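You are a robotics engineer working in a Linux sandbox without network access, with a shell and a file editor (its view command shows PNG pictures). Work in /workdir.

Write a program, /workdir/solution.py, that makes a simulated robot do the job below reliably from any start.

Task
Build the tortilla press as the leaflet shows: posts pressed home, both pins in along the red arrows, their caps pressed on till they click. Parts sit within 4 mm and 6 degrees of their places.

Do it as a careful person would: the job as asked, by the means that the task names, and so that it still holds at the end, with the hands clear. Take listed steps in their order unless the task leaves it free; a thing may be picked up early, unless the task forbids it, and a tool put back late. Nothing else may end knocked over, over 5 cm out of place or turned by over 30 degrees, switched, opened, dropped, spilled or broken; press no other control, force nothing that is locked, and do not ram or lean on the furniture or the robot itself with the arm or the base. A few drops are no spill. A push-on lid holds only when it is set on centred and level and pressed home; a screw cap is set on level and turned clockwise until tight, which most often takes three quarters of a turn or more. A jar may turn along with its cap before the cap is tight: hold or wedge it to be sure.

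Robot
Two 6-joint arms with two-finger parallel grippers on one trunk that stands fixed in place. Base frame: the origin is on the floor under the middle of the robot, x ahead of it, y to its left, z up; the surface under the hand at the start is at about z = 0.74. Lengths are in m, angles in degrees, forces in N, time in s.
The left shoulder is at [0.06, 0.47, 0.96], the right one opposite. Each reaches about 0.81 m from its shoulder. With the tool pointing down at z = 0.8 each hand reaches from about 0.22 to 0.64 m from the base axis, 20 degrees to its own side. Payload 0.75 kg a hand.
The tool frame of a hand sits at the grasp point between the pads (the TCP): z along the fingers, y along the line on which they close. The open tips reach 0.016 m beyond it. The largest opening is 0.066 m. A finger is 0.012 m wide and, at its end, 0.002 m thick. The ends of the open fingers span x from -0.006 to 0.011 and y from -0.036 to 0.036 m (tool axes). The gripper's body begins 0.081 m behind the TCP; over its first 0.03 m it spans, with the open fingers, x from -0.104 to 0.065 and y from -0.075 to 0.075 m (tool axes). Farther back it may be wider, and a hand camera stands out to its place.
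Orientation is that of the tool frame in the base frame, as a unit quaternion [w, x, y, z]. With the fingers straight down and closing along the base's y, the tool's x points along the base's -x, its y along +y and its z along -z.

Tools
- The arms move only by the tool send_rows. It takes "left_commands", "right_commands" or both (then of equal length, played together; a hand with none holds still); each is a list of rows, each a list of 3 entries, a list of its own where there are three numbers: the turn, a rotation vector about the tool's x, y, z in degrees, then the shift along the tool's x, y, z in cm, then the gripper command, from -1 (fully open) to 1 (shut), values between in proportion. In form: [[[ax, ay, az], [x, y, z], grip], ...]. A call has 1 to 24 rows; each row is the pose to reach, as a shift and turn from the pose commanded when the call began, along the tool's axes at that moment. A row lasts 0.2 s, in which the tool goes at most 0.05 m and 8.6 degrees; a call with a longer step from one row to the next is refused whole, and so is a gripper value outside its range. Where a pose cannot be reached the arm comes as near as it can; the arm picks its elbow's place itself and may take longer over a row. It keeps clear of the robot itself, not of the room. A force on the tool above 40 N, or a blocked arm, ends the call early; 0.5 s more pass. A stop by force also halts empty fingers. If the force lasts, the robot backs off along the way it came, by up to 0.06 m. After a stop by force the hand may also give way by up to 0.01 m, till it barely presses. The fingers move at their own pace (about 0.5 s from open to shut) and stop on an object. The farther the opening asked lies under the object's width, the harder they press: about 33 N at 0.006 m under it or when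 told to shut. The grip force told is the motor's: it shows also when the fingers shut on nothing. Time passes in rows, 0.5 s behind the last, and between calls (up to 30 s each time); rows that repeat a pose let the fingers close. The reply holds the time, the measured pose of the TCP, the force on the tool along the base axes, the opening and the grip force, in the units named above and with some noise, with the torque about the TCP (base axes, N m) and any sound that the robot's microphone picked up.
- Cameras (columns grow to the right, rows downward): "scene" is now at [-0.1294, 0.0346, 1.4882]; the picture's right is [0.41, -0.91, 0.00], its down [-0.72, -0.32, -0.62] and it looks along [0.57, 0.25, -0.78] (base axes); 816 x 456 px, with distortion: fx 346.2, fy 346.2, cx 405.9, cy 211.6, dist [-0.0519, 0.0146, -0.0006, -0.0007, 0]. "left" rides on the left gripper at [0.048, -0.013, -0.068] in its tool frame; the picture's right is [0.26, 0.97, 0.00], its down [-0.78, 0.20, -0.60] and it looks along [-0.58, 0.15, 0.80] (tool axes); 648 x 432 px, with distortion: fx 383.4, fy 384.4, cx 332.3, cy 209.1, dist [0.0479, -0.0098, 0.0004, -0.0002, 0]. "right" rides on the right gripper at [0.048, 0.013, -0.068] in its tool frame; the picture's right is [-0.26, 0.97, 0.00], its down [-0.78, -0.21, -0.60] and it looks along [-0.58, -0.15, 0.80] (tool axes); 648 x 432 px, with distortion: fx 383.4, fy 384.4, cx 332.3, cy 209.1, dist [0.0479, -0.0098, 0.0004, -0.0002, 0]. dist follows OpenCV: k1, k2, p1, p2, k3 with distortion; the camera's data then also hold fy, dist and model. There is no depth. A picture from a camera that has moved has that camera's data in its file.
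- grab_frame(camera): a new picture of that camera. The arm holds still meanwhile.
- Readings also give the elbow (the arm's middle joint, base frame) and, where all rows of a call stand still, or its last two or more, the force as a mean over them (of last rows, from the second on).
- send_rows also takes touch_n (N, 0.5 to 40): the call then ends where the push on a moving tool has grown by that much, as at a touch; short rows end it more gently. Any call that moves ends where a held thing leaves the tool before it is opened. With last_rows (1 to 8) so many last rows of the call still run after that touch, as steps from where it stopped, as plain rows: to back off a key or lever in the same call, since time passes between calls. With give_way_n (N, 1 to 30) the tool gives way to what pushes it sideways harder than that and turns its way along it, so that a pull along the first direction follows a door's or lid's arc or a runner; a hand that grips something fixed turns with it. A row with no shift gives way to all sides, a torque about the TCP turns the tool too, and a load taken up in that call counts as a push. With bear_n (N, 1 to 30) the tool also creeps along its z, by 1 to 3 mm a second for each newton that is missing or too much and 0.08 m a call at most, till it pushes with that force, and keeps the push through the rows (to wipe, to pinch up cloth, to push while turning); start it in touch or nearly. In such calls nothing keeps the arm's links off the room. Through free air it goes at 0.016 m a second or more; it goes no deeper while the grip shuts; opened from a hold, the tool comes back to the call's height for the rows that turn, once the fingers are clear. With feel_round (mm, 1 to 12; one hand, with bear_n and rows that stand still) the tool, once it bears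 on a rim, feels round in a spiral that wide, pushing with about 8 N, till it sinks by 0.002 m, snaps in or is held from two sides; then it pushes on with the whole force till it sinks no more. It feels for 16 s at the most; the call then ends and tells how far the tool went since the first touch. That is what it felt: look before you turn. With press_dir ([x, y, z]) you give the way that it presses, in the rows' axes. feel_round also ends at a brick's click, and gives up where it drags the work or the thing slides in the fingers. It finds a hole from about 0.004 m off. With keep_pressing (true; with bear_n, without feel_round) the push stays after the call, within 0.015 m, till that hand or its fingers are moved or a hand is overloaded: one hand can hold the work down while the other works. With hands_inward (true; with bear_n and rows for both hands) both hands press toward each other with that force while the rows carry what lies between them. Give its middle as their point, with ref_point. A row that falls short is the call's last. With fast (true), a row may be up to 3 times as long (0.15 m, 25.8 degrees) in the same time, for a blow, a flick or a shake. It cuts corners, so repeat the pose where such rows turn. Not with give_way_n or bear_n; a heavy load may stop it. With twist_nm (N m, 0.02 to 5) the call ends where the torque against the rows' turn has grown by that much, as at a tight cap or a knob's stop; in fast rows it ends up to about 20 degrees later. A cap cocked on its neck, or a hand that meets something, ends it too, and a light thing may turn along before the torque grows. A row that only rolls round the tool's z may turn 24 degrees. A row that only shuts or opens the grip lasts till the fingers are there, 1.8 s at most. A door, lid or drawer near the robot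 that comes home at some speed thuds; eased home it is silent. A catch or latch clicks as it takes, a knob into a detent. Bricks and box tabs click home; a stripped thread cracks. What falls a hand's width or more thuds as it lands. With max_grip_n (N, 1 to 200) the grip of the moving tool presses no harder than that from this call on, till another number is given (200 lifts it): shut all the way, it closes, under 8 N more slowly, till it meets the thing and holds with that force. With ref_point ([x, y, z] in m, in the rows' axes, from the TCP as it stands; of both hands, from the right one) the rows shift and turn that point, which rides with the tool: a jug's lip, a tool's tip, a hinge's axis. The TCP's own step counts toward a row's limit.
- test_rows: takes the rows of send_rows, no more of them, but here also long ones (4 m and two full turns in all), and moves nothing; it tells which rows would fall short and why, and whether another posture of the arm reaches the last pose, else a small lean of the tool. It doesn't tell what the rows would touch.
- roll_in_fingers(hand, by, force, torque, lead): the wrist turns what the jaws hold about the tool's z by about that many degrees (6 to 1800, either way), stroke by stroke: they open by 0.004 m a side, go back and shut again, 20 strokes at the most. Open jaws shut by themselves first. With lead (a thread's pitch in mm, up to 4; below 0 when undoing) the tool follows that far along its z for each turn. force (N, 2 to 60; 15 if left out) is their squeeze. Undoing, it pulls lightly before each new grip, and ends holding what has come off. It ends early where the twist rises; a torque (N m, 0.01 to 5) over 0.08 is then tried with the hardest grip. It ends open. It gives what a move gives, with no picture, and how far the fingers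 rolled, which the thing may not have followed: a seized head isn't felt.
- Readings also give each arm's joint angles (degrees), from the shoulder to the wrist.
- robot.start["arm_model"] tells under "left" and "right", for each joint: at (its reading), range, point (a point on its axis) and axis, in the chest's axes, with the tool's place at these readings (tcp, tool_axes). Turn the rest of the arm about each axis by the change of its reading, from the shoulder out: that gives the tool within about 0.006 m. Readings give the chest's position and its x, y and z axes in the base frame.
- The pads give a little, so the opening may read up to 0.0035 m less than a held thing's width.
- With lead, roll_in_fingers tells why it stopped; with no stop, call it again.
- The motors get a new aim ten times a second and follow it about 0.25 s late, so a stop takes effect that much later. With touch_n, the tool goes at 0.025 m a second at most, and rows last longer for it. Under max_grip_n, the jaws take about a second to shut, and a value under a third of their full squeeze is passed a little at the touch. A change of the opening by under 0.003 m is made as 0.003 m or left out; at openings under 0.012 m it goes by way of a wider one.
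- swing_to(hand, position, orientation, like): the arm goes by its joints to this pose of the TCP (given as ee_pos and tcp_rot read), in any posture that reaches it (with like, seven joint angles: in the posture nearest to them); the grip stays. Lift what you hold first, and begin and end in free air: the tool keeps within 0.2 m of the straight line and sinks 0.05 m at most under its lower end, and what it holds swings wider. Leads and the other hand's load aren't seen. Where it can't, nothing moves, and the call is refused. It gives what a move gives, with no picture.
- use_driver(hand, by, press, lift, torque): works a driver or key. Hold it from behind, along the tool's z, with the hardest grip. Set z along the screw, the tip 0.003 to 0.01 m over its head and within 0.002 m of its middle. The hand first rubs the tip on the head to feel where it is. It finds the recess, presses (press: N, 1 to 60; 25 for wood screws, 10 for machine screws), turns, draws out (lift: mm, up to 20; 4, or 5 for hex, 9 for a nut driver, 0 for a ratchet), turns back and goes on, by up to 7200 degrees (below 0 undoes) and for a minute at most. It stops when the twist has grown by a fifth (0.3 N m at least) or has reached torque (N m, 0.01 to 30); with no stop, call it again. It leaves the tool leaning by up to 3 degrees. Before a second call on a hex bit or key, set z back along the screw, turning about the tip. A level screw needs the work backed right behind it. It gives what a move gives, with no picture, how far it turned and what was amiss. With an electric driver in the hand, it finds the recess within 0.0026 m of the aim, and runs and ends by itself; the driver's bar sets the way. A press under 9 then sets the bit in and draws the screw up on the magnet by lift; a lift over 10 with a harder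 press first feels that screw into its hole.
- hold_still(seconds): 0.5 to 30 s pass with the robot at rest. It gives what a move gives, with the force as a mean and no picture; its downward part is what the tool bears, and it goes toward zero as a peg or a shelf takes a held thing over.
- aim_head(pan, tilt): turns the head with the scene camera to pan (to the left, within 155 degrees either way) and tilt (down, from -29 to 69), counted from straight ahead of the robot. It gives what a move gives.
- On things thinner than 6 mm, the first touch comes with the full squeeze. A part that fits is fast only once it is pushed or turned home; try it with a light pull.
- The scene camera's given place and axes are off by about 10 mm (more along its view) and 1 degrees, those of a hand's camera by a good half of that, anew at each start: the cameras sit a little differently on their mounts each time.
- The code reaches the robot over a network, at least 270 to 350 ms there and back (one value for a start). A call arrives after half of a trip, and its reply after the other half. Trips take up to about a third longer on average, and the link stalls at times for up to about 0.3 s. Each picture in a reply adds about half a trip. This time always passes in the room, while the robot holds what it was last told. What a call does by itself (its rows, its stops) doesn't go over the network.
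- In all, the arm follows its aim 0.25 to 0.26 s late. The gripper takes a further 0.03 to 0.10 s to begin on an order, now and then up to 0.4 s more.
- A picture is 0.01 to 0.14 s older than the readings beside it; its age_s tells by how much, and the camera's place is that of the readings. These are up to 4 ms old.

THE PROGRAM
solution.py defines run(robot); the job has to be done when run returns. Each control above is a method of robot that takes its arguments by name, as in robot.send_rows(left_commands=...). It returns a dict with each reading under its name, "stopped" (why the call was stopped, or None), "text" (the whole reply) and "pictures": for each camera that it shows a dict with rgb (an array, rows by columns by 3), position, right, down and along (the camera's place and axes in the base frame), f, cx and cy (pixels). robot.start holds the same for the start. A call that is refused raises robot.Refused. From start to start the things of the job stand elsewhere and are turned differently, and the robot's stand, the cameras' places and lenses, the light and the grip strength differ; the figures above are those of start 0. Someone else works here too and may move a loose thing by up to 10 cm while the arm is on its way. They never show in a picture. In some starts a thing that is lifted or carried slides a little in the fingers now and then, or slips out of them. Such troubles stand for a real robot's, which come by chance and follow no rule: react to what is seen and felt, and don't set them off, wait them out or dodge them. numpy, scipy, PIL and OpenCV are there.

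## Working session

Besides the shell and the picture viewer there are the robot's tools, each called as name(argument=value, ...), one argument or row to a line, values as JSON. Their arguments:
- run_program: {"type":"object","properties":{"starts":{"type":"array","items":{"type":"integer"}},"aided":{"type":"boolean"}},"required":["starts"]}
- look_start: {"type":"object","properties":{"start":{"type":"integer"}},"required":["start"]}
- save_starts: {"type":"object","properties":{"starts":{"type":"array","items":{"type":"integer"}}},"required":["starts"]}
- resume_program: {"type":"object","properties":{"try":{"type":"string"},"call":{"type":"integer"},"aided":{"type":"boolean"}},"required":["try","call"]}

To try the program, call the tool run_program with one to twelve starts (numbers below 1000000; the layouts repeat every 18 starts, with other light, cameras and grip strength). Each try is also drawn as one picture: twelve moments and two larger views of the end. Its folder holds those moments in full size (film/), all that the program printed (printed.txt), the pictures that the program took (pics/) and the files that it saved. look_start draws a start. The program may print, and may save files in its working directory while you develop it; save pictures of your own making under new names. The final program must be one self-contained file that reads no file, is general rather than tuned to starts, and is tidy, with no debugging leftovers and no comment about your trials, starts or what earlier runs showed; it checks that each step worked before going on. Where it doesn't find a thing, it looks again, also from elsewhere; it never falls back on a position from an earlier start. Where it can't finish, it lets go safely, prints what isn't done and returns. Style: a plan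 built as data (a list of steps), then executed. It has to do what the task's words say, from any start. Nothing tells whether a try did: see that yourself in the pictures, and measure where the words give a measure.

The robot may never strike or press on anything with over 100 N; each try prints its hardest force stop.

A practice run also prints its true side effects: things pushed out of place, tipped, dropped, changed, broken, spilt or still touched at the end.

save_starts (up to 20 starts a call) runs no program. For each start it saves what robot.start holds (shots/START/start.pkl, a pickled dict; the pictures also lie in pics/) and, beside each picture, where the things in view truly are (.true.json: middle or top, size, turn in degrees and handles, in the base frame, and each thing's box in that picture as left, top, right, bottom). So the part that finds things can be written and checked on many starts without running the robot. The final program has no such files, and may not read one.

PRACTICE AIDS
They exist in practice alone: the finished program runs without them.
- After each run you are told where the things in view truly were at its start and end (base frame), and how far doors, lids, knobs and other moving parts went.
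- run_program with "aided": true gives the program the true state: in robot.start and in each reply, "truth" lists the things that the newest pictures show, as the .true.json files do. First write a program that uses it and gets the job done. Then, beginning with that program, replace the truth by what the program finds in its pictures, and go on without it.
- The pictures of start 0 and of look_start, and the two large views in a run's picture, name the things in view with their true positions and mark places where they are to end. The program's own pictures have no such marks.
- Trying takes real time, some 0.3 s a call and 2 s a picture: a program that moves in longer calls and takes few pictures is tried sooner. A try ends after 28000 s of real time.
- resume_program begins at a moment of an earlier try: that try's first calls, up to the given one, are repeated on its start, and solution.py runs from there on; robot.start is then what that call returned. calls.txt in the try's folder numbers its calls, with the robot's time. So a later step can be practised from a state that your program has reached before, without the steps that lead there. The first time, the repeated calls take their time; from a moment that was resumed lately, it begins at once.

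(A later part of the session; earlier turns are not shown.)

```bash
cd /workdir; cat src/g_rig.py
```

```text
from f_world import *

# ---------------------------------------------------------------- driving the robot

# For each joint: how far it sags and sticks (degrees), its stiffness (N m a radian), how unwilling it is to make
# a small step, and how far the hand sweeps (m a degree).
SAG = np.array([0, 3.0, 1.0, 6.5, 3.5, 0])
STICK, STICK_UNDER_LOAD = np.array([[0.15, 0, 0, 0.14, 0.18, 0.28], [0, 2.3, 1.2, 0, 0, 0]])
STIFFNESS = np.radians([140, 210, 260, 75, 110, 13])
RELUCTANCE = np.array([0.05, 0.12, 0.15, 0.04, 0.04, 0.01])
SWEEP = np.radians([0.55, 0.55, 0.4, 0.15, 0.2, 0.1])
RAISE = np.array([0, -14, 0, 0, 0, 0])
PARKED = np.array([0.0, -40, 122, 0, 98, 0])


class Trouble(Exception):
    """A step did not go as planned."""


class NoWay(Trouble):
    """The arm can't make a move; nothing has moved."""


def lag(side, q, way, force=np.zeros(3)):
    """By how many degrees each joint comes to rest beyond its aim, moving that way with a force on the tool."""
    J, R = jacobian(side, q), tool_at(side, q)[:3, :3]
    lever = -R[2] @ (J[:3] + np.cross(J[3:].T, (-0.015, 0, -0.1)).T)
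    return SAG * lever - way * (STICK + STICK_UNDER_LOAD * abs(lever)) + force @ R @ J[:3] / STIFFNESS


def pinned(side, q, T):
    """Rounded joint readings, made to agree with the tool's pose as it is told."""
    J = jacobian(side, q)
    miss = twist_of(inv(tool_at(side, q)) @ T)
    doubt = np.radians(0.04) ** 2
    return q + np.degrees(doubt * J.T @ np.linalg.solve(doubt * J @ J.T + spread(0.05, 0.06), miss))


class Arm:
    """What is known of an arm: its motors' aim, its grip and load, and how it drifts from the expected lag."""

    def __init__(self):
        self.aim, self.aim_known, self.mount, self.force = None, False, None, np.zeros(3)
        self.grip, self.opening, self.width, self.weight = -1.0, WIDEST, 0.0, 0.0
        self.drift = np.zeros((3, 6))


class Rig:
    """The robot's controls, in terms of where things truly are."""

    def __init__(self, robot):
        self.robot, self.world, self.rng = robot, World(), np.random.default_rng(0)
        self.arms = {side: Arm() for side in SIDES}
        self.fixtures, self.heard = [(np.eye(4), TRUNK)], ''
        self.note(robot.start)
        for side in SIDES:
            self.lose_aim(side)

    def note(self, reply):
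        """Takes in the readings and the sounds of a reply."""
        for side, arm in self.arms.items():
            if side + '_ee_pos' in reply:
                q = np.delete(reply[side + '_joint angles'], 2)
                T = pose(Rotation.from_quat(np.roll(reply[side + '_tcp_rot'], -1)).as_matrix(), reply[side + '_ee_pos'])
                self.world.read(side, pinned(side, q, T))
                arm.opening, arm.force = reply[side + '_opening'], np.array(reply[side + '_ft_force'])
        self.heard += str(reply.get('heard') or '')
        return reply

    def call(self, control, **arguments):
        try:
            return self.note(getattr(self.robot, control)(**arguments))
        except self.robot.Refused as refusal:
            raise NoWay(f'the robot refused a move: {refusal}')

    def check_hands(self):
        """Fingers that have closed further have lost what they held."""
        for side, arm in self.arms.items():
            name = self.world.held(side)
            if name and arm.opening < arm.width - 0.005:
                kind, arm.weight = self.world.kind[name], 0.0
                self.world.forget(name)
                raise Trouble(f'the {kind} slipped out of the {side} hand')

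    def lose_aim(self, side):
        """Guesses the motors' aim from the readings, once a move has been cut short."""
        arm = self.arms[side]
        arm.aim, arm.aim_known = self.aim_for(side, self.world.q[side], np.zeros(6), arm.force + arm.weight * Z), False

    def aim_for(self, side, q, way, force=np.zeros(3)):
        arm = self.arms[side]
        return q - lag(side, q, way, force - arm.weight * Z) - arm.drift[way.astype(int), range(6)]

    def reading_for(self, side, T, near):
        """The joint readings at which the tool truly is at T."""
        world = self.world
        q = joints_near(side, T @ inv(world.local[side]), near + world.offsets[side]) - world.offsets[side]
        if not np.isfinite(q).all():
            raise Trouble('a pose is out of reach')
        return q

    # -- plain moves

    def play(self, aims, **options):
        """Sends the arms through lists of joint aims, all of one length, as rows."""
        aims = {side: np.vstack([self.arms[side].aim, path]) for side, path in aims.items()}
        poses = [tool_at(side, path) for side, path in aims.items()]
        steps = np.max([np.maximum(d / 0.04, a / 7) for d, a in (gap(T[:-1], T[1:]) for T in poses)], 0)
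        times = np.concatenate([i + np.arange(1, n + 1) / n for i, n in enumerate(np.floor(steps).astype(int) + 1)])
        for first in range(0, len(times), 24):
            rows, ends = {}, {}
            for side, path in aims.items():
                arm = self.arms[side]
                q = np.array([np.interp(times[first:first + 24], range(len(path)), joint) for joint in path.T]).T
                rows[side + '_commands'] = [[np.degrees(v[3:]).tolist(), (100 * v[:3]).tolist(), arm.grip]
                                            for v in twist_of(inv(tool_at(side, arm.aim)) @ tool_at(side, q))]
                ends[side] = q[-1]
            reply = self.call('send_rows', **rows, **options)
            if 'out of reach' in reply['text'] and not reply['stopped']:
                reply['stopped'] = 'a row was out of reach'
            for side in aims:
                self.arms[side].aim = ends[side]
                if reply['stopped'] or abs(ends[side] - self.world.q[side]).max() > 30:
                    self.lose_aim(side)
            if reply['stopped']:
                break
        self.check_hands()
        return reply

    def swing(self, side, q):
        """Goes to a posture by the joints."""
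        aim = self.aim_for(side, q, np.zeros(6))
        T = tool_at(side, aim)
        reply = self.call('swing_to', hand=side, position=T[:3, 3].tolist(), like=np.insert(aim, 2, 0).tolist(),
                          orientation=np.roll(Rotation.from_matrix(T[:3, :3]).as_quat(), 1).tolist())
        self.arms[side].aim, self.arms[side].aim_known = aim, True
        if reply['stopped']:
            self.lose_aim(side)
        self.check_hands()
        if reply['stopped']:
            raise Trouble(f'the arm was stopped: {reply["stopped"]}')

    def travel(self, side, q):
        """Goes to a posture as swing does, but in rows."""
        start, aim = self.arms[side].aim, self.aim_for(side, q, np.zeros(6))
        tools = tool_at(side, np.linspace(start, aim, 21))
        distance, degrees = gap(tools[:-1], tools[1:])
        step = 0.03 - 0.0035 * self.arms[side].weight
        count = int(max(20 * distance.max() / step, 20 * degrees.max() / 6.8, abs(aim - start).max() / 9)) + 1
        reply = self.play({side: np.vstack([np.linspace(start, aim, count + 1)[1:], aim])})
        if reply['stopped'] or abs(self.world.q[side] - q).max() > 15:
            raise Trouble(f'the arm did not get to its posture: {reply["stopped"]}')

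    def set_grip(self, side, opening, squeeze=200):
        arm = self.arms[side]
        arm.grip = float(np.clip(1 - 2 * opening / WIDEST, -1, 1))
        return self.play({side: [arm.aim] * 3}, max_grip_n=squeeze)

    def follow(self, side, path, free=True, force=np.zeros(3), **options):
        """Moves through joint readings, leading each joint by its friction, and eases off at the end."""
        arm, start = self.arms[side], self.world.q[side]
        steps = np.diff(np.vstack([start, path]), axis=0)
        ways = np.sign(steps) * (abs(steps).sum(0) > 0.06)
        aims = [self.aim_for(side, q, way, force) for q, way in zip([start, *path], [ways[0], *ways])]
        reply = self.play({side: aims + aims[-1:] * 2 + [self.aim_for(side, path[-1], np.zeros(6), force)]}, **options)
        if free and reply['stopped']:
            raise Trouble(f'the arm was stopped: {reply["stopped"]}')
        if free:
            way, miss = ways[-1].astype(int), np.clip(self.world.q[side] - path[-1], -0.7, 0.7)
            arm.drift += 0.1 * miss * abs(way)
            arm.drift[way, range(6)] += 0.15 * miss * abs(way)
        return reply

    def line(self, side, T, speed=0.06, via=(), **options):
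        """Moves the tool straight to T, or by way of other poses."""
        stops, q, path = [self.world.at(side), *via, T], self.world.q[side], []
        for A, B in zip(stops, stops[1:]):
            distance, degrees = gap(A, B)
            for P in between(A, B, int(max(distance / (0.2 * speed), degrees / 5)) + 1):
                q = self.reading_for(side, P, q)
                path.append(q)
        return self.follow(side, np.array(path), **options)

    def settle(self, side, T, point=np.zeros(3), loose=np.zeros(3), within=0.0006, tries=5, **options):
        """Nudges the joints until a point that rides with the tool is where it would be with the tool at T.

        An error along the loose direction counts for little."""
        at_point = adjoint(pose(None, -point))
        weights = np.diag([1, 1, 1, 0.04, 0.04, 0.04])
        along = loose @ T[:3, :3]
        weights[:3, :3] -= 0.75 * np.outer(along, along)
        for attempt in range(tries + 1):
            miss = weights @ at_point @ twist_of(inv(self.world.at(side)) @ T)
            if norm(miss) < within or attempt == tries:
                return norm(miss)
            J = weights @ at_point @ jacobian(side, self.world.joints(side))
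            step = np.degrees(np.linalg.solve(J.T @ J + np.diag(RELUCTANCE ** 2), J.T @ miss))
            self.follow(side, (self.world.q[side] + step * (abs(step) > 0.06))[None], **options)

    def push(self, loads, rows=4):
        """Leans on things: each hand aims at a pose and, beyond it, as far as it takes to meet a force."""
        aims = {}
        for side, (T, force) in loads.items():
            aim = self.aim_for(side, self.reading_for(side, T, self.world.q[side]), np.zeros(6), force)
            aims[side] = np.vstack([np.linspace(self.arms[side].aim, aim, rows + 1)[1:], [aim] * 2])
        return self.play(aims)

    def relax(self, *sides):
        """Takes the load off hands where they stand."""
        self.push({side: (self.world.at(side), self.arms[side].weight * Z) for side in sides})

    # -- keeping clear

    def bodies(self, ignore=()):
        """All that is known to stand in the room, as pairs of a pose and a shape."""
        world = self.world
        bodies = [(world.at(name), world.shape(name)) for name in world.kind
                  if name not in ignore and world.parent[name] not in set(ignore) & set(SIDES)]
        for side, arm in self.arms.items():
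            if side not in ignore:
                bodies += arm_bodies(side, world.joints(side), arm.opening)
        return bodies + self.fixtures

    def moving(self, side, q):
        """The arm and what it holds, at true joint angles."""
        bodies = arm_bodies(side, q, self.arms[side].opening)
        held = self.world.held(side)
        return bodies + ([(bodies[0][0] @ self.world.local[held], self.world.shape(held))] if held else [])

    def route(self, side, goal):
        """Waypoints, in true joint angles, from where the arm is to the goal."""
        start, obstacles, held = self.world.joints(side), self.bodies([side]), self.world.held(side)
        ends = clearance(self.moving(side, np.array([start, goal])), obstacles)
        if ends[1] < 0.004:
            raise NoWay('there is no room for the arm where it should go')
        heavy = held and self.world.kind[held] == 'plate'

        def clear(a, b):
            q = np.linspace(a, b, int(norm((b - a) * SWEEP) / 0.012) + 3)
            tool = tool_at(side, q)
            need = np.min([room - 0.002 + 0.15 * norm((q - end) * SWEEP, axis=1)
                           for room, end in zip(ends, (start, goal))], 0)
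            if tool[:, 2, 3].min() < min(tool[0, 2, 3], tool[-1, 2, 3]) - 0.03:
                return False
            if heavy and angle((tool @ self.world.local[held])[:, :3, 2], Z).max() > 35:
                return False
            return all((clearance(self.moving(side, q[part]), obstacles) > np.minimum(need[part], 0.025)).all()
                       for part in (slice(1, None, 5), slice(None)))

        if clear(start, goal):
            return [goal]
        for attempt in range(400):
            share = self.rng.uniform(0.2, 0.8)
            noise = self.rng.standard_normal((2, 6)) * (1, 1, 1, 2, 2, 2) * min(1 + attempt / 6, 30)
            ways = [start + share * (goal - start)] if attempt % 2 == 0 else [start, goal]
            lift = RAISE * self.rng.uniform(0.3, min(0.6 + attempt / 15, 2))
            ways = [np.clip(q + n + lift, LOWEST + 5, HIGHEST - 5) for q, n in zip(ways, noise)]
            stops = [start] + ways + [goal]
            if min(abs(q[4]) for q in ways) < 25:
                continue
            roomy = (clearance(self.moving(side, np.array(ways)), obstacles) > 0.025).all()
            if roomy and all(map(clear, stops, stops[1:])):
                return stops[1:]
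        raise NoWay('there is no clear way for the arm')

    def go(self, side, goal):
        """Takes the arm to a posture by a clear way. What it holds is carried in rows."""
        for q in self.route(side, goal):
            q, carrying = q - self.world.offsets[side], self.world.held(side)
            if carrying:
                self.travel(side, q)
            if not carrying or not self.arms[side].aim_known:
                try:
                    self.swing(side, q)
                except NoWay:
                    self.travel(side, q)

    def park(self, *sides):
        """Takes empty hands out of the way."""
        for side in sides or SIDES:
            if not self.world.held(side) and abs(self.world.joints(side) - PARKED).max() > 8:
                self.go(side, PARKED)
```

```bash
cd /workdir; cat src/k_build.py src/l_job.py
```

```text
from j_handle import *

# ---------------------------------------------------------------- building the press

FORCES = (8, 14, 20, 26, 32, 38, 44)
CAP_FORCES, RUN_UP, SHOULDER_TORQUE = (32, 34, 36), 0.007, 12.0
LAID = ('plate', 'lever')
PIN_STAGES = (0.068, 0.049, 0.031, 0.016, 0.0015)
LIGHT_GRIP, FIRM_GRIP = 8, 16
NUDGES = 0.0015 * np.array([(0, 0), (0, 0), (1, 0), (-1, 0), (0, 1), (0, -1)])


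def nudges(place):
    """Small shifts across the way in, to try one after the other."""
    return NUDGES @ np.array([np.cross(place.way, Y), Y]) * (place.kind not in LAID)


class Builder(Handler):
    """Sets the parts in their places and checks each."""

    def __init__(self, robot):
        super().__init__(robot)
        self.step, self.attempt = None, 0
        self.at_work, self.entered, self.seats = None, False, {}

    def offset(self, name, place):
        """How far a part is short of its place along the way in, its shift across that, and its turn in degrees."""
        T = self.world.at(name, 'base')
        goal = nearest_goal(place, T)
        off = move(T, place.lead) - move(goal, place.lead)
        return -off @ place.way, off - (off @ place.way) * place.way, gap(T, goal)[1]

    def standing(self, name, place):
        """How far a part is short of its place, how far aside, and by what angle it is turned."""
        out, across, degrees = self.offset(name, place)
        return out, norm(across), degrees

    def started(self, name, place):
        """Whether a part is in the opening that leads to its place."""
        out, aside, degrees = self.standing(name, place)
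        leeway = 0.005 if 'post' in place.kind else 0.012
        return -0.008 < out < place.stroke - 0.003 and aside < leeway and degrees < 10

    def nearly_home(self, name, place):
        return self.standing(name, place)[0] < 0.005

    def in_line(self, name, place, out, aside=np.zeros(3)):
        """The part's pose on the base, in line with its place and that far short of it."""
        return pose(None, aside - out * place.way) @ nearest_goal(place, self.world.at(name, 'base'))

    def tool_for(self, name, place, out, aside=np.zeros(3)):
        return self.world.at('base') @ self.in_line(name, place, out, aside) @ inv(self.world.local[name])

    def way(self, place):
        return self.world.at('base')[:3, :3] @ place.way

    def posts(self):
        return [name for name in self.fitted.values() if 'post' in name]

    def seat(self, name, place, out, doubt, slack):
        """Notes that a part is led by its hole or socket; the doubt and the slack along it are in mm."""
        world, along = self.world, abs(place.way)
        world.put(name, self.in_line(name, place, out), spread(0.3 + doubt * along, 0.5), 'base', place.kind)
        world.slack[name], self.seats[name] = spread(slack * along, 0), place

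    def confirm(self, side, name):
        """A part that is led by its hole is no farther in than home, whatever a picture suggests."""
        super().confirm(side, name)
        if name in self.world.slack and name in self.seats:
            beyond = min(self.standing(name, self.seats[name])[0], 0)
            self.world.local[name] = pose(None, beyond * self.seats[name].way) @ self.world.local[name]

    # -- watching a part go in

    def neighbours(self, name, place):
        """The base and the parts on it that stand near a place."""
        world, point = self.world, move(place.goal, place.lead)
        return ['base'] + [other for other in world.riders('base') if other != name and
                           outside(move(inv(world.local[other]), point), world.shape(other).solids) < 0.07]

    def inspect(self, cameras, name, place):
        """Looks at a part and at where it belongs."""
        pictures, seen = [self.snap(camera) for camera in cameras], {}
        for other in self.neighbours(name, place) + [name]:
            seen[other] = []
            for picture in pictures:
                seen[other].append(self.spot(picture, other, stays=other == 'base' and True in seen[other]))
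        missed = any(there is False and picture.fits['base'].seen > 100
                     for there, picture in zip(seen['base'], pictures))
        if missed and not any(True in seen[other] for other in seen if other == 'base' or other in self.posts()):
            raise Trouble('the base is not where it was')
        if False in seen[name] and True not in seen[name]:
            self.lose_sight(name)
            raise Trouble(f'the {place.kind} is not where it should be')

    def jostled(self, name):
        """After a touch, the base may have shifted and the part slid in the fingers."""
        world = self.world
        world.loosen('base', level(world.at('base'), 0.4, 0.2))
        world.loosen(name, in_fingers(world.local[name], 0.6, 1.2))

    def watch(self, side, name, place):
        """Brings the free hand's camera to where it tells most about the part. Gives the cameras to look with."""
        world, other = self.world, OTHER[side]
        if world.held(other):
            return [side]
        home = self.tool_for(name, place, 0)
        back = home @ shift(z=-0.03)
        stops = np.array([self.tool_for(name, place, place.stroke / 2), home, back, shift(z=0.02) @ back])
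        postures = [q for q in joints_near(side, stops, world.joints(side)) if np.isfinite(q).all()]
        keep_off = [body for q in postures for body in arm_bodies(side, q, 0.05)]
        mouth = move(world.at('base') @ place.goal, place.lead) - 1.15 * place.stroke * self.way(place)
        groups = [[name], [n for n in self.neighbours(name, place) if n == 'base' or n in self.posts()]]
        to_mouth = adjoint(pose(None, -mouth) @ world.at(name))
        known = to_mouth @ world.doubt(name, 'base') @ to_mouth.T + spread(0.2, 0.2)
        if self.arms[other].opening < WIDEST - 0.003:
            self.set_grip(other, WIDEST)
        return [other, side] if self.take_view(other, mouth, groups, keep_off=keep_off, known=known) else [side]

    def line_up(self, side, name, place, out, cameras, aside=np.zeros(3)):
        """Looks and corrects until a part stands in line with its place, that far short of it."""
        world = self.world
        for _ in range(3):
            self.inspect(cameras, name, place)
            T = self.tool_for(name, place, out, aside)
            distance, degrees = gap(world.at(side), T)
            far = distance > 0.004 or degrees > 2
            if far:
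                self.line(side, T, 0.04)
            self.settle(side, T, move(world.local[name], place.lead), self.way(place))
            if not far:
                return

    # -- the stages of setting a part in

    def offer(self, names, place, sides):
        """Fetches a part and holds it just short of its place."""
        side, name, posture = self.bring(names, place, sides)
        self.park(OTHER[side])
        self.go(side, posture)
        self.inspect([side], name, place)
        self.at_work, self.entered = (side, name, place), False
        self.line(side, self.tool_for(name, place, place.stroke + 0.008))
        if place.kind in ROUND_PARTS:
            self.inspect(self.watch(side, name, place)[:1], name, place)
        return side, name, self.watch(side, name, place)

    def take_hold(self, name, sides, grasps, costs=0.0, push=np.zeros(3)):
        """Shuts one of the hands on a part that is on the base, with room to push it that far. Gives hand and grasp."""
        world, T = self.world, self.world.at(name)
        frames = T @ SPINS if KIT[name] in ROUND_PARTS else T[None]

        def stops(at):
            return np.concatenate([pick_stops(at)[:3], [pose(None, push) @ at]])

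        around = self.bodies([name, *world.empty_hands()])
        choices = {side: self.choose(side, frames, grasps, stops, [OPEN_BY] * 3 + [LET_GO_BY], around, costs)
                   for side in sides if not world.held(side)}
        side = min(choices, key=lambda side: choices[side].costs.min(), default=None)
        if not side or not np.isfinite(choices[side].costs.min()):
            raise NoWay(f'there is no way to take hold of the {KIT[name]} on the base')
        g = choices[side].costs.argmin()
        self.park(OTHER[side])
        world.reframe(name, inv(T) @ frames[choices[side].frames[g]])
        self.close_on(side, name, grasps.only(g), choices[side].postures[g])
        return side, grasps.only(g)

    def regrip(self, name, place, sides, by_tips=False):
        """Takes hold of a part that is in its opening or, lest the fingers slide, sets their shut tips on its end."""
        grasps = (PRODS if by_tips else GRASPS)[place.kind]
        push = max(self.standing(name, place)[0] - 0.002, 0) * self.way(place)
        costs = slant(grasps, place) + pressing(place, pose(None, push) @ self.world.at(name) @ grasps.poses)
        side, grasp = self.take_hold(name, sides, grasps, costs + 0.4 * self.rng.random(len(grasps.costs)), push)
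        self.hold(side, name, grasp)
        return side

    def begin(self, place, sides=tuple(SIDES)):
        """Gets a part into a hand at its place, newly offered or taken hold of again. Gives hand, part and cameras."""
        world = self.world
        names = [name for name, kind in KIT.items() if kind == place.kind and name not in self.fitted.values()]
        self.take_stock()
        self.find_missing()
        self.make_out(names)
        for name in names:
            if world.parent[name] not in SIDES and self.started(name, place):
                by_tips = place.kind not in ('pin', *LAID) and self.nearly_home(name, place) and self.attempt % 2
                side = self.regrip(name, place, sides, by_tips)
                self.at_work, self.entered = (side, name, place), True
                return side, name, self.watch(side, name, place)
        self.centre_base(9 / (1 + 3 * self.attempt))
        if place.kind == 'plate':
            self.lift_and_centre(names[0], place)
        return self.offer(names, place, sides)

    def advance(self, side, name, place, out, force=1.0, aside=np.zeros(3), sway=0.0):
        """Moves a part along the way in, swaying if it has to find a slot. Gives the force that it meets."""
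        depths = np.linspace(self.standing(name, place)[0], out, 7)[1:-1] if sway else ()
        via = [self.tool_for(name, place, depth, (-1) ** i * sway * X) for i, depth in enumerate(depths)]
        self.line(side, self.tool_for(name, place, out, aside), 0.01 if sway else 0.025, via,
                  free=False, force=-force * self.way(place))
        self.jostled(name)
        return -self.arms[side].force @ self.way(place) * (self.standing(name, place)[0] > out + 0.0005)

    def try_entering(self, side, name, place, cameras, aside, sway):
        """Moves a lined-up part a little way in. A post that hangs on its bevel is helped on with a firmer push."""
        depth = place.stroke - 0.009
        if place.kind != 'pin' or self.advance(side, name, place, place.stroke - 0.004, 0.5, aside) < 6:
            self.advance(side, name, place, depth, 0.5, aside, sway)
        self.inspect(cameras, name, place)
        out, off, _ = self.standing(name, place)
        if 'post' in place.kind and 0.0006 < place.stroke - out <= 0.0045 and off < 0.002:
            self.advance(side, name, place, out - 0.002, 10)
            self.inspect(cameras, name, place)
        self.entered = self.standing(name, place)[0] < place.stroke - 0.0045

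    def enter(self, side, name, place, cameras):
        """Gets the leading end of the part into its opening. Gives the cameras that now watch it.

        After a miss, it is aimed a little against the way that it veered."""
        veer = np.zeros(3)
        for attempt, nudge in enumerate(nudges(place)):
            if self.entered:
                break
            if attempt % 2:
                cameras = self.watch(side, name, place) if not self.world.held(OTHER[side]) else cameras
            aside, sway = nudge - veer, min(0.001 * (attempt + 1), 0.0025) * (place.kind in LAID)
            self.line_up(side, name, place, place.stroke + 0.0035, cameras, aside)
            self.try_entering(side, name, place, cameras, aside, sway)
            if not self.entered:
                veer = np.clip((self.offset(name, place)[1] - aside) / 2, -0.001, 0.001)
                self.line(side, pose(None, -0.006 * self.way(place)) @ self.world.at(side), free=False)
                self.jostled(name)
        if not self.entered:
            raise Trouble(f'the {place.kind} does not go in')
        return cameras

    def loads(self, work, force):
        """For each hand, where it stands and the force to meet.

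        A shoulder is weak about its upright axis. Pushing ahead as well relieves it, and down keeps the base put."""
        loads = {}
        for side, name, place in work:
            T, push = self.tool_for(name, place, self.standing(name, place)[0]), force * self.way(place)
            reach = T[:3, 3] - shoulder(side)
            excess = max(abs(np.cross(reach, push)[2]) - SHOULDER_TORQUE, 0)
            loads[side] = T, -push - excess / max(abs(reach[1]), 0.3) * (X - 0.7 * Z)
        return loads

    def press(self, work, most=FORCES[-1]):
        """Presses parts toward their places, harder each time, till something snaps home. Gives whether it did."""
        for force in FORCES:
            if 'snap' in self.heard or force > most or self.push(self.loads(work, force))['stopped']:
                break
        self.relax(*[side for side, _, _ in work])
        return 'snap' in self.heard

    def press_briskly(self, work, force):
        """Presses a tight cap on in one go after a short run-up. Gives whether it clicked."""
        (side, _, place), loads = work[0], self.loads(work, force)
        self.line(side, pose(None, -RUN_UP * self.way(place)) @ self.world.at(side), free=False)
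        self.push(loads, 2)
        self.relax(*loads)
        return 'snap' in self.heard

    def leave(self, side, name, place):
        """Lets go of a part that is in its opening."""
        out = self.standing(name, place)[0]
        self.let_go(side, 'base')
        if place.kind not in LAID:
            self.seat(name, place, out, 2, 12 if place.kind == 'pin' else 4)

    def finish(self, cameras, short):
        """Lets go and checks that the part sits in its place."""
        (side, name, place), self.at_work = self.at_work, None
        self.leave(side, name, place)
        self.inspect(cameras, name, place)
        out, aside, degrees = self.standing(name, place)
        if out > short or aside > 0.0022 or degrees > 4:
            raise Trouble(f'the {place.kind} is {1000 * out:.1f} mm short of its place and {1000 * aside:.1f} mm aside')
        self.fitted[self.step] = name

    # -- the steps of the leaflet

    def fit_post(self, places):
        """Presses a post into whichever of two sockets is empty and harder to get at."""
        world = self.world
        empty = [place for place in places if not any(self.started(name, place) for name in self.posts())]
        names = [name for name in world.kind if KIT[name] == places[0].kind]
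        loose = [world.at(name)[:3, 3] for name in names if world.parent[name] is None]
        begun = [place for place in empty for name in names if self.started(name, place)]
        source = shoulder(nearer_side(np.mean(loose or [-Y], 0)))
        place = max(begun or empty, key=lambda place: abs((world.at('base') @ place.goal)[1, 3] - source[1]))
        if not begun:
            self.heard = ''
        side, name, cameras = self.begin(place)
        cameras = self.enter(side, name, place, cameras)
        self.advance(side, name, place, 0)
        snapped = self.press([(side, name, place)])
        self.finish(cameras, 0.003 if snapped else 0.0005)
        self.seat(name, place, 0, 0, 0)

    def lay(self, place):
        """Lays the plate or the lever down with its end between two posts."""
        side, name, cameras = self.begin(place)
        cameras = self.enter(side, name, place, cameras)
        self.advance(side, name, place, 0.004, 0)
        self.inspect(cameras, name, place)
        lead = move(self.world.local[name], place.lead)
        self.settle(side, self.tool_for(name, place, 0.004), lead, Z, tries=3, free=False)
        self.advance(side, name, place, -0.001, self.arms[side].weight + 1.5)
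        self.finish(cameras, 0.002)
        self.world.slack[name] = spread(np.array([0.5, 1.5, 0.3]), np.array([0.3, 0.3, 0.7]))

    def steady(self, side, place):
        """Holds the post at the far end of a pin's way, so that the base stays put. Gives whether it can."""
        far_end = move(place.goal, place.lead)
        post = min(self.posts(), key=lambda name: norm(self.world.local[name][:3, 3] - far_end))
        try:
            self.take_hold(post, [side], GRASPS[KIT[post]])
        except NoWay:
            return False
        return True

    def fit_pin(self, place):
        """Slides a pin through in a light grip that lets it line up. If it sticks, the other hand holds the press."""
        side, name, cameras = self.begin(place)
        stuck, steadied = 2 * self.entered, False
        cameras = self.enter(side, name, place, cameras)
        for attempt, aside in enumerate(nudges(place)):
            if stuck + attempt >= 2 and not steadied:
                steadied = self.steady(OTHER[side], place)
            self.set_grip(side, 0, FIRM_GRIP if steadied else LIGHT_GRIP)
            stages = [out for out in PIN_STAGES if out < self.standing(name, place)[0] - 0.003]
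            if all(self.advance(side, name, place, out, 1.5, aside) < (14 if steadied else 7) for out in stages):
                break
            self.advance(side, name, place, self.standing(name, place)[0] + 0.004, 0)
            self.inspect(cameras, name, place)
        if steadied:
            self.back_off(OTHER[side], self.arms[OTHER[side]].opening + LET_GO_BY)
        self.finish(cameras, 0.009)

    def fit_cap(self, place, pin_step, pin_place):
        """Presses a cap on with one hand while the other backs the pin's head."""
        world, pin = self.world, self.fitted[pin_step]
        side, name, cameras = self.begin(place, [nearer_side(move(world.at('base'), X))])
        if not self.entered:
            self.heard = ''
            self.line_up(side, name, place, place.stroke + 0.005, cameras)
        backer = self.regrip(pin, pin_place, [OTHER[side]], self.arms[side].width < KNOB)
        self.arms[backer].weight = 0.0
        self.advance(backer, pin, pin_place, 0, 2)
        self.enter(side, name, place, [side, backer])
        self.advance(side, name, place, 0.002)
        work = (side, name, place), (backer, pin, pin_place)
        clicked = self.press(work, CAP_FORCES[0])
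        for force in np.add(CAP_FORCES, min(2 * self.attempt, 6)):
            clicked = clicked or self.nearly_home(name, place) and self.press_briskly(work, force)
        if not clicked:
            raise Trouble('the cap did not click')
        world.loosen('base', level(world.at('base'), 2, 1))
        self.fitted[self.step], self.at_work = name, None
        self.leave(side, name, place)
        self.leave(backer, pin, pin_place)

    def check_press(self, places):
        """Looks the finished press over, from as many sides as it takes to see every part."""
        world, unseen = self.world, list(self.fitted.values())[::-1]
        self.take_stock()
        for side in 4 * list(SIDES):
            self.set_grip(side, WIDEST)
            name = min(unseen[:3], key=lambda name: norm(world.at(name)[:3, 3] - shoulder(side)))
            if self.take_view(side, move(world.at(name), world.shape(name).middle), [[name], unseen], (0.24, 0.3)):
                seen = self.look(side, 'base', *self.fitted.values())
                unseen = [name for name in unseen if not seen[name]]
            self.park(side)
            if not unseen:
                break
        for label, name in self.fitted.items():
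            standings = [self.standing(name, place) for place in places if place.kind == KIT[name]]
            out, aside, degrees = min(standings, key=lambda standing: standing[1])
            if name in unseen or np.hypot(out, aside) > 0.004 or degrees > 6:
                raise Trouble(f'the {label} is not seen in its place')

    # -- mishaps

    def recover(self):
        """After a mishap: what is in its opening is let go there, what isn't is drawn back, and so are empty hands."""
        world = self.world
        for side in SIDES:
            name = world.held(side)
            if name in self.fitted.values():
                self.let_go(side, 'base')
            elif not name and clearance(self.moving(side, world.joints(side)[None]), self.bodies([side]))[0] < 0.012:
                self.back_off(side, min(self.arms[side].opening + LET_GO_BY, WIDEST))
        if self.at_work:
            (side, name, place), self.at_work = self.at_work, None
            if world.held(side) != name:
                self.back_off(side, 0.03)
            elif self.entered and place.kind not in LAID and self.standing(name, place)[0] < place.stroke - 0.004:
                self.leave(side, name, place)
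            else:
                back = max(place.stroke + 0.012 - self.standing(name, place)[0], 0.012)
                self.line(side, pose(None, -back * self.way(place)) @ world.at(side), free=False)

    def lay_down_and_forget(self):
        """When a step keeps failing, a held part may lie otherwise than thought: it is set down, to be found anew."""
        for name in filter(None, map(self.world.held, SIDES)):
            self.set_aside(name, ())
            self.lose_sight(name)

    def empty_hand(self, side):
        """Sets down what a hand still holds, and takes the hand out of the way."""
        if self.world.held(side):
            self.set_aside(self.world.held(side), ())
        self.park(side)
from k_build import *

# ---------------------------------------------------------------- the job


def sockets(kind, y):
    return [Place(kind, shift(x, y, DECK), -Z, TENON, (0, 0, -TENON)) for x in (-SOCKET_X, SOCKET_X)]


def hinge(kind, y):
    """The places of the pin and of its cap at a pair of posts."""
    head = shift(-SOCKET_X - 0.01, y, DECK + POST_HOLE[kind])
    return Place('pin', head, X, SHAFT, (SHAFT, 0, 0)), Place('cap', head @ shift(SHAFT - 0.014), -X, 0.014, (0, 0, 0))


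SHORT_SOCKETS, TALL_SOCKETS = sockets('short post', SOCKET_Y), sockets('tall post', -SOCKET_Y)
PLATE = Place('plate', shift(z=DECK), -Z, 0.028, (0, SOCKET_Y, 0.02))
LEVER = Place('lever', shift(0, -SOCKET_Y, DECK + RIB_TOP), -Z, 0.028, (0, 0, 0.011))
PLATE_PIN, PLATE_CAP = hinge('short post', SOCKET_Y)
LEVER_PIN, LEVER_CAP = hinge('tall post', -SOCKET_Y)
PLACES = [*SHORT_SOCKETS, *TALL_SOCKETS, PLATE, LEVER, PLATE_PIN, PLATE_CAP, LEVER_PIN, LEVER_CAP]

# Each step: its name, what the builder does, and with what.
PLAN = [
    ('find the kit', Builder.survey),
    ('bring the base within reach', Builder.centre_base),
    ('first short post', Builder.fit_post, SHORT_SOCKETS),
    ('second short post', Builder.fit_post, SHORT_SOCKETS),
    ('first tall post', Builder.fit_post, TALL_SOCKETS),
    ('second tall post', Builder.fit_post, TALL_SOCKETS),
    ('plate', Builder.lay, PLATE),
    ('plate pin', Builder.fit_pin, PLATE_PIN),
    ('plate cap', Builder.fit_cap, PLATE_CAP, 'plate pin', PLATE_PIN),
    ('lever', Builder.lay, LEVER),
    ('lever pin', Builder.fit_pin, LEVER_PIN),
    ('lever cap', Builder.fit_cap, LEVER_CAP, 'lever pin', LEVER_PIN),
    ('look the press over', Builder.check_press, PLACES),
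]
GIVE_UP = [('let go', Builder.recover)] + [(f'clear the {side} hand', Builder.empty_hand, side) for side in SIDES]
TRIES = 7


def carry_out(builder, label, action, *arguments):
    """Tries a step until it has worked, or too often. Gives whether it has."""
    for attempt in range(TRIES):
        builder.step, builder.attempt = label, attempt
        try:
            if attempt:
                builder.recover()
            if attempt == TRIES // 2:
                builder.lay_down_and_forget()
            action(builder, *arguments)
            return True
        except Exception as trouble:
            print(f'{label}: {trouble}')
    return False


def build(builder, steps):
    for done, step in enumerate(steps):
        if not carry_out(builder, *step):
            for way_out in GIVE_UP:
                carry_out(builder, *way_out)
            print('Not done:', ', '.join(label for label, *_ in steps[done:]))
            return
    print('The press is built.')


def run(robot):
    build(Builder(robot), PLAN)
```

```bash
cd /workdir; cat dev/joints.py; cat dev/devrt.py; cat dev/dry.py; ls runs | tail -60
```

```text
import sys;sys.path.insert(0,'/workdir/dev');from dry import *
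S=load('f');np.set_printoptions(suppress=True,linewidth=250,precision=1)
run,side,a,b=sys.argv[1],sys.argv[2],int(sys.argv[3]),int(sys.argv[4])
L=pickle.load(open(f'/workdir/runs/{run}/log.pkl','rb'));aim=None
for i,(n,k,r) in enumerate(L[:b+1]):
    if isinstance(r,str) or side+'_ee_pos' not in r: continue
    new=np.delete(r[side+'_joint angles'],2)
    if n=='swing_to' and k['hand']==side:
        aim=np.delete(k['like'],2)
        if i>=a: print(i,'swing aim',aim,'q',new,'q-aim',new-aim,'F',r[side+'_ft_force'],(r['stopped'] or '')[:50])
        if r['stopped']: aim=new
    if n=='send_rows' and side+'_commands' in k and aim is not None:
        T=S.tool_at(side,aim);qs=[S.joints_near(side,T@S.twist(np.r_[np.array(p)/100,np.radians(t)]),aim) for t,p,g in k[side+'_commands']]
        if i>=a: print(i,len(qs),'from',aim,'to',qs[-1],'q',new,'q-aim',new-qs[-1],'p',np.array(r[side+'_ee_pos'])*1e3,'F',r[side+'_ft_force'],'M',r[side+'_ft_torque'],(r['stopped'] or '')[:50])
        aim=new if r['stopped'] else qs[-1]
# development runtime: logging, overlays, truth
import pickle, sys, traceback, os, functools, time as _time
np.set_printoptions(suppress=True, linewidth=200, precision=4)
LOG = open('log.txt', 'w'); DEPTH = [0]; REC = [None]; T0 = _time.process_time()
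def say(*a):
    r = REC[0]
    _print(f'#{r.n if r else 0:<4}' + ' ' * DEPTH[0], *a, file=LOG); LOG.flush()
_print = print
def print(*a):
    _print(f'#{REC[0].n}', *a); say('PRINT', *a); e = sys.exc_info()[1]
    if e is not None and not isinstance(e, Trouble): say(traceback.format_exc()); _print('BUG', traceback.format_exc()[-400:])
class Rec:
    def __init__(s, robot):
        s.r = robot; s.log = []; s.start = robot.start; s.Refused = robot.Refused; s.last = robot.start; s.n = 0; s.truth = robot.start.get('truth'); s.b = None
        s.log.append(('start', {}, s.strip(robot.start))); REC[0] = s
    def strip(s, r):
        d = {k: v for k, v in r.items() if k != 'pictures'}
        d['pictures'] = {c: {k: v for k, v in p.items() if k != 'rgb'} for c, p in r.get('pictures', {}).items()}
        return d
    def __getattr__(s, n):
        def f(**k):
            s.n += 1
            try: r = getattr(s.r, n)(**k)
            except s.Refused as e:
                s.log.append((n, k, str(e))); say('REFUSED', n, e); raise
            s.log.append((n, k, s.strip(r)))
            if 'left_ee_pos' in r: s.last = r
            if n == 'grab_frame': s.truth = r.get('truth')
            if r.get('stopped'): say('STOPPED', r['stopped'])
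            for l in r.get('text', '').split('\n'):
                if l and not l.startswith(('time', 'left_', 'right_', 'chest', 'head pan', 'left joints', 'right joints', 'stopped', 'stops so far')) and n != 'grab_frame': say('TEXT', l[:200])
            return r
        return f
    def save(s): pickle.dump(s.log, open('log.pkl', 'wb'))
def overlay(p, n):
    im = cv2.convertScaleAbs(p.rgb[:, :, ::-1], alpha=1.3)
    for f in p.fits.values():
        if not hasattr(f, 'edges'): continue
        for uv, g in zip(f.edges.uv, f.good):
            x, y = np.rint(uv).astype(int)
            if 0 <= x < im.shape[1] and 0 <= y < im.shape[0]: im[y:y + 2, x:x + 2] = (0, 255, 0) if g > .4 else (255, 0, 255)
    if p.size[0] < 700: im = cv2.rotate(im, cv2.ROTATE_180)
    cv2.putText(im, f'{n} {p.camera[:5]}', (3, 14), 0, .5, (0, 255, 255), 1)
    cv2.imwrite(f'v{n:04d}.jpg', im, [cv2.IMWRITE_JPEG_QUALITY, 85])
def mm(T): return (twist_of(T) * [1e3, 1e3, 1e3, 57.3, 57.3, 57.3]).round(1)
def kind_of(n):
    return next((k for k in ('base', 'plate', 'lever', 'rest', 'short post', 'tall post', 'pin', 'cap') if k in n), None)
MID = {'base': (0, 0, .017), 'plate': (0, .021, .021), 'lever': (0, .1275, .011), 'short post': (0, 0, .014), 'tall post': (0, 0, .025), 'pin': (.040, 0, 0), 'cap': (.01, 0, 0), 'rest': (0, 0, .008)}
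def truth_err(b, name):
    t = b.robot.truth; w = b.world
    if not t or name not in w.kind: return ''
    c = move(w.at(name), MID[KIT[name]]); cs = [np.array(x['centre']) for x in t if kind_of(x['name']) == KIT[name]]
    if not cs: return ''
    return 'err ' + str(((c - min(cs, key=lambda x: norm(x - c))) * 1e3).round(1))
_spot = Looker.spot
def spot(self, picture, name, stays=False):
    before = self.world.at(name, picture.camera)
    r = _spot(self, picture, name, stays); f = picture.fits[name]
    if r is not None:
        say(f'{picture.camera[:5]} {name}: {r} seen {f.seen:.0f} sh {f.share:.2f} su {getattr(f, "surprise", 0):.0f}', mm(inv(before) @ f.T), truth_err(self, name))
        overlay(picture, self.robot.n)
    else: say(f'{picture.camera[:5]} {name}: unseen')
    return r
Looker.spot = spot
_find = Looker.find
def find(self, picture, name, thorough=False):
    r = _find(self, picture, name, thorough)
    say('find', picture.camera[:5], name, thorough, r, *((f'sh {picture.fits[name].share:.2f}', mm(self.world.at(name)), truth_err(self, name)) if r else ())); overlay(picture, self.robot.n); return r
Looker.find = find
def brief(x):
    if isinstance(x, Place): return x.kind + str((x.goal[:3, 3] * 1e3).round())
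    if isinstance(x, Grasps): return 'G' + str(mm(x.poses[0]).round()) if len(x.poses) == 1 else 'G*'
    if isinstance(x, np.ndarray): return str(mm(x).round()) if x.shape == (4, 4) else str(x.round(3 if abs(x).max(initial=0) < 3 else 0)) if x.size < 8 else '[..]'
    if isinstance(x, (float, np.floating)): return f'{x:.4g}'
    if isinstance(x, (list, tuple)): return '(' + ' '.join(map(brief, x)) + ')'
    if isinstance(x, dict): return '{' + ' '.join(map(str, x)) + '}'
    if callable(x) or isinstance(x, Shape): return '.'
    return str(x)
def trace(cls, name, after=None, before=True):
    if not hasattr(cls, name): return
    f = getattr(cls, name)
    @functools.wraps(f)
    def g(self, *a, **k):
        if before: say('>', name, *[brief(x)[:90] for x in a], *[f'{n}={brief(v)[:40]}' for n, v in k.items()])
        DEPTH[0] += before; t = _time.process_time()
        try: r = f(self, *a, **k)
        finally: DEPTH[0] -= before
        if after: say('<', name, after(self, r, *a), f'cpu {_time.process_time() - t:.1f}' if _time.process_time() - t > 1 else '')
        return r
    setattr(cls, name, g)
def feel(b, side):
    r = b.robot.last
    return f"{side} p {(b.world.at(side)[:3, 3] * 1e3).round(1)} F {r.get(side + '_ft_force')} op {b.arms[side].opening}"
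def stand(b, name, place):
    o, a, d = b.standing(name, place); T = b.world.at(name, 'base')
    return f'out {o * 1e3:.1f} aside {a * 1e3:.1f} deg {d:.1f} {mm(inv(nearest_goal(place, T)) @ T)}'
for n in 'survey take_stock seek confirm close_on back_off let_go pick set_down pass_over pick_for bring draw_in set_aside centre_base slide_base stand_aside lift_and_centre make_room press_briskly lay_down_and_forget line_up offer enter regrip begin finish recover steady check_press empty_hand'.split(): trace(Builder, n)
for n in 'transfers by_table by_air best_slide'.split(): trace(Builder, n, lambda s, r, *a: brief(r[0]), False)
trace(Builder, 'take_view', lambda s, r, *a: r, False)
trace(Builder, 'route', lambda s, r, *a: f'{a[0]} {len(r)} {r[-1].round()}', False)
trace(Builder, 'settle', lambda s, r, *a: f'{r * 1e3:.2f}', False)
trace(Builder, 'hold', lambda s, r, side, name, g: f'{feel(s, side)} off {mm(s.world.local[name] @ g.poses[0])}', False)
trace(Builder, 'inspect', lambda s, r, c, name, place: stand(s, name, place), False)
trace(Builder, 'advance', lambda s, r, side, name, place, *a: f'{brief(a[:2])} met {r:.1f} {stand(s, name, place)} {feel(s, side)}', False)
trace(Builder, 'push', lambda s, r, loads, *a: ' | '.join(f'{brief(l[1])} {feel(s, side)}' for side, l in loads.items()), False)
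trace(Builder, 'picks', lambda s, r, side, name, *a: f'{side} {name} {r.costs.min():.1f} n {np.isfinite(r.costs).sum()}', False)
trace(Builder, 'placings', lambda s, r, side, name, *a: f'{side} {name} {r.costs.min():.1f} n {np.isfinite(r.costs).sum()}', False)
def keep(b, index):
    d = dict(b.__dict__); d.pop('robot'); d['seats'] = {n: tuple(p) for n, p in d['seats'].items()}; d['at_work'] = None
    d['fixtures'] = [(T, s.__dict__) for T, s in d['fixtures']]; d['world'] = d['world'].__dict__; d['arms'] = {s: a.__dict__ for s, a in d['arms'].items()}
    pickle.dump((index, b.robot.n, d), open(f'state{index:02d}_{b.robot.n}.pkl', 'wb'))
def restore(robot, blob):
    index, robot.n, d = blob['state']; robot.start = blob['start']; b = Builder.__new__(Builder)
    def make(cls, dd): o = cls(); o.__dict__.update(dd); return o
    d['fixtures'] = [(T, make(Shape, s)) for T, s in d['fixtures']]; d['world'] = make(World, d['world']); d['arms'] = {s: make(Arm, a) for s, a in d['arms'].items()}
    d['seats'] = {n: Place(*p) for n, p in d.get('seats', {}).items()}
    b.__dict__.update(d); b.robot = robot
    return b, index
_carry = carry_out
def carry_out(builder, label, *a):
    if label not in [s[0] for s in PLAN]: return _carry(builder, label, *a)
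    index = [s[0] for s in PLAN].index(label); REC[0].b = builder
    try: keep(builder, index)
    except Exception: say('KEEP FAILED', traceback.format_exc())
    say(f'======== {index} {label}  t={builder.robot.last.get("time")} cpu={_time.process_time() - T0:.0f}')
    if index >= STOP_AT: raise SystemExit
    return _carry(builder, label, *a)
STOP_AT = 99; RESUME = None
_run = run
def run(robot):
    robot = Rec(robot)
    try:
        if RESUME:
            import base64, zlib
            b, index = restore(robot, pickle.loads(zlib.decompress(base64.b64decode(RESUME))))
            pickle.dump(dict(robot.start), open('start.pkl', 'wb'))
            build(b, PLAN[index:])
        else:
            pickle.dump(dict(robot.start), open('start.pkl', 'wb')); _run(robot)
    except SystemExit: pass
    except Exception: say(traceback.format_exc()); _print(traceback.format_exc()[-500:])
    finally: robot.save(); say('END', robot.last.get('time'), f'cpu={_time.process_time() - T0:.0f}')
_take_in = Looker.take_in
def take_in(self, picture, name, fit, *a):
    _take_in(self, picture, name, fit, *a)
    say('take_in', picture.camera[:5], name, f'seen {fit.seen:.0f} sh {fit.share:.2f} merit {fit.merit:.1f}', 'axis', self.world.at(name)[:3, 0].round(2), truth_err(self, name)); overlay(picture, self.robot.n)
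Looker.take_in = take_in
_make_out = Looker.find_mouth
def make_out(self, name):
    global locate
    say('> make_out', name); real = locate; got = []
    def spy(*a):
        f = real(*a); got.append(f.merit)
        if len(got) % 14 == 0: say('  merits', np.maximum(got[-14:], -5).round().astype(int))
        return f
    locate = spy
    try: _make_out(self, name)
    finally: locate = real
Looker.find_mouth = make_out
_tally = Fit.tally
def tally(self, shape, edges, seen, good): self.edges, self.good = edges, good; _tally(self, shape, edges, seen, good)
Fit.tally = tally
def _rays(self, pixels):
    K = np.array([[self.focal[0], 0, self.centre[0]], [0, self.focal[1], self.centre[1]], [0, 0, 1]])
    xy = cv2.undistortPoints(np.asarray(pixels, float).reshape(-1, 1, 2), K, self.dist)[:, 0]
    return np.c_[xy, np.ones(len(xy))]
Picture.rays = _rays
# dry run: ideal arms, ideal sight; tests the planning on the layouts
import pickle,json,numpy as np,sys,os,glob,types,subprocess,cv2
def load(tag):
    os.makedirs(f'/tmp/dry/{tag}',exist_ok=True);os.chdir(f'/tmp/dry/{tag}')
    src=''.join(l for f in sorted(glob.glob('/workdir/src/[a-z]_*.py')) for l in open(f) if not (l.startswith('from ') and l.rstrip().endswith('import *')))
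    src+='\n'+open('/workdir/dev/devrt.py').read();open('sol.py','w').write(src)
    sys.path.insert(0,os.getcwd());import sol;return sol
class Refused(Exception): pass
def tpose(S,x):
    n=x['name'];c=np.array(x['centre']);y=x['yaw'];pose,Rz,Ry,shift=S.pose,S.Rz,S.Ry,S.shift
    if 'base' in n or 'rest' in n: return pose(None,[c[0],c[1],.74])@Rz(y)
    if 'plate' in n: return pose(None,[c[0],c[1],.74])@Rz(y)@shift(y=-.021)
    if 'lever' in n: return pose(None,[c[0],c[1],.74])@Rz(y)@shift(y=-.1275)
    if 'post' in n: return pose(None,[c[0],c[1],.75])@Rz(y)@Ry(-90)@shift(z=-(x['size'][2]/2-.02))
class Fake:
    Refused=Refused
    def __init__(s,S,n):
        s.S=S;s.start=pickle.load(open(f'/workdir/shots/{n}/start.pkl','rb'))
        s.q={h:np.delete(s.start[h+'_joint angles'],2) for h in S.SIDES};s.op={h:.066 for h in S.SIDES};s.t=0;s.block={h:0 for h in S.SIDES}
    def reply(s):
        S=s.S;r=dict(stopped=None,text='',time=round(s.t,1),pictures={})
        for h in S.SIDES:
            T=S.tool_at(h,s.q[h]);r.update({h+'_ee_pos':T[:3,3],h+'_tcp_rot':np.roll(S.Rotation.from_matrix(T[:3,:3]).as_quat(),1),h+'_joint angles':np.insert(s.q[h],2,0),h+'_opening':round(s.op[h],4),h+'_finger_force':0,h+'_ft_force':[0,0,0],h+'_ft_torque':[0,0,0]})
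        return r
    def send_rows(s,**k):
        S=s.S
        for h in S.SIDES:
            T=S.tool_at(h,s.q[h]);rows=k.get(h+'_commands',[]);assert len(rows)<=24;L=T
            for a,p,g in rows:
                P=T@S.twist(np.r_[np.array(p)/100,np.radians(a)]);d,e=S.gap(L,P);L=P;assert d<=.05 and e<=8.6,(d,e)
                c=S.joints_near(h,P,s.q[h]);assert np.isfinite(c).all()
                if ((c<S.LOWEST-1)|(c>S.HIGHEST+1)).any(): S.say('LIMIT',h,c.round())
                s.q[h]=c;o=(1-g)/2*.066
                if o>s.block[h]+.002: s.block[h]=0
                s.op[h]=max(o,s.block[h]);s.t+=.2
        s.t+=.85;return s.reply()
    def swing_to(s,hand,position,orientation,like): s.q[hand]=np.delete(like,2);s.t+=2.5;return s.reply()
    def hold_still(s,seconds): s.t+=seconds;return s.reply()
    def aim_head(s,pan,tilt): s.t+=1;return s.reply()
    def grab_frame(s,camera): s.t+=.6;s.pics+=1;return dict(pictures={},text='')
    pics=0
def setup(S,n):
    fake=Fake(S,n%18);B=S.Builder;S.lag=lambda *a,**k:np.zeros(6)
    d=glob.glob(f'/workdir/runs/00[78]_start{n%18+18}')[0]
    def snap(self,camera):
        self.call('grab_frame',camera=camera);return types.SimpleNamespace(camera=camera+' camera',fits={})
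    def spot(self,p,name,stays=False): p.fits[name]=types.SimpleNamespace(share=1,seen=100);return True
    def survey(self):
        self.park();w=self.world
        k,dd=next((k,r['pictures']['scene']) for k,(c,_,r,*_) in enumerate(pickle.load(open(d+'/log.pkl','rb'))) if k==5);dd['rgb']=(cv2.imread(d+f'/v{k:04d}.jpg')[:,:,::-1]/1.3).astype(np.uint8);p=S.Picture(dd);w.head=p.told;self.map_room(p)
        things={(x['name'],tuple(x['centre'])):x for x in pickle.load(open(d+'/truth.pkl','rb'))}
        for c in ('scene','left','right'):
            for x in json.load(open(f'/workdir/shots/{n%18}/pics/000_{c}.true.json'))['things']:
                same=[y for y in things.values() if y['name']==x['name']]
                if len(same)<1+('post' in x['name']) and all(np.linalg.norm(np.subtract(y['centre'],x['centre']))>.01 for y in same): things[(x['name'],tuple(x['centre']))]=x
        count={}
        for x in things.values():
            k=S.kind_of(x['name'])
            if k and k not in('pin','cap'):
                count[k]=count.get(k,0)+1;T=tpose(S,x);w.put(k+(f' {count[k]}' if 'post' in k else ''),T,S.level(T,1,1),None,k)
        for name,(k,T) in S.ON_REST.items(): w.put(name,T,S.spread(1,1),'rest',k)
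        miss=[k for k in S.KIT if k not in w.kind]
        if miss: S.print('missing',miss)
    close=B.close_on
    def close_on(self,side,name,grasp,*a,**k):
        grip=self.set_grip
        def g(sd,o,**k):
            if o==0: fake.block[sd]=grasp.widths[0]-.001
            return grip(sd,o,**k)
        self.set_grip=g
        try: return close(self,side,name,grasp,*a,**k)
        finally: del self.set_grip
    push=B.push
    def push_(self,loads,*a): self.heard+="snap";return push(self,loads,*a)
    B.snap,B.spot,B.survey,B.close_on,B.push=snap,spot,survey,close_on,push_
    S.keep=lambda b,i:pickle.dump((i,0,{k:v for k,v in b.__dict__.items() if k!='robot'}),open(f'dry{i:02d}.pkl','wb'))
    return fake
def reload(n,i):
    S=load(f'{n}x');fake=setup(S,n);_,_,d=pickle.load(open(f'/tmp/dry/{n}/dry{i:02d}.pkl','rb'))
    b=S.Builder.__new__(S.Builder);b.__dict__.update(d);b.robot=S.Rec(fake);fake.q=dict(b.world.q);return S,b
if __name__=='__main__':
    if len(sys.argv)>2 or sys.argv[1]=='all':
        from concurrent.futures import ThreadPoolExecutor
        def job(n): print(subprocess.run([sys.executable,__file__,str(n)],capture_output=True,text=True,env=dict(os.environ,OMP_NUM_THREADS='1',OPENBLAS_NUM_THREADS='1')).stdout.strip(),flush=True)
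        list(ThreadPoolExecutor(2).map(job,range(18) if sys.argv[1]=='all' else sys.argv[1:]))
    else:
        n=int(sys.argv[1]);S=load(n);fake=setup(S,n);S.TRIES=2;S.PLAN[0]=(S.PLAN[0][0],S.Builder.survey);S.Builder.lay_down_and_forget=lambda s:None;out=[];S._print=lambda *a,**k:print(*a,**k) if k else out.append(' '.join(map(str,a)))
        S.run(fake);t=open('log.txt').read();b=S.REC[0].b
        print(n,f't={fake.t:.0f} calls={S.REC[0].n} pics={fake.pics}',t.split()[-1],'base',S.mm(b.world.at('base'))[[0,1,5]].round(),*[f'{k}={t.count(v)}' for k,v in dict(slide='close_on left base',slide_r='close_on right base',down='> set_down',air='> pass_over',drag='> draw_in',blind='take_view False',limit='LIMIT').items() if t.count(v)],'|',' | '.join(o[:110] if not 'Traceback' in o and 'File' not in o else o for o in out))
def real(run,i):
    f=glob.glob(f'/workdir/runs/{run}/state{i:02d}_*.pkl')[0];n=int(run.split('start')[1])
    S=load(f'{n}r');fake=setup(S,n)
    b,_=S.restore(S.Rec(fake),dict(state=pickle.load(open(f,'rb')),start=fake.start));fake.q=dict(b.world.q)
    for s,a in b.arms.items(): a.aim=b.world.q[s].copy();a.drift*=0;fake.op[s]=a.opening
    return S,b
023_start106
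023_start84
023_start85
023_start86
023_start87
023_start91
023_start94
023_start95
023_start97
023_start99
024_start107
024_start108
024_start110
024_start111
024_start114
024_start116
024_start118
024_start119
024_start125
024_start126
024_start129
024_start134
025_start101
025_start108
025_start111
025_start119
025_start126
025_start95
026_start101
026_start102
026_start103
026_start104
026_start105
026_start108
026_start109
026_start111
026_start112
026_start119
026_start126
026_start95
027_start144
027_start145
027_start146
027_start147
027_start148
027_start149
027_start150
027_start151
027_start152
027_start153
027_start154
027_start155
028_start152
028_start154
028_start170
028_start172
028_start188
028_start190
028_start206
028_start208
```

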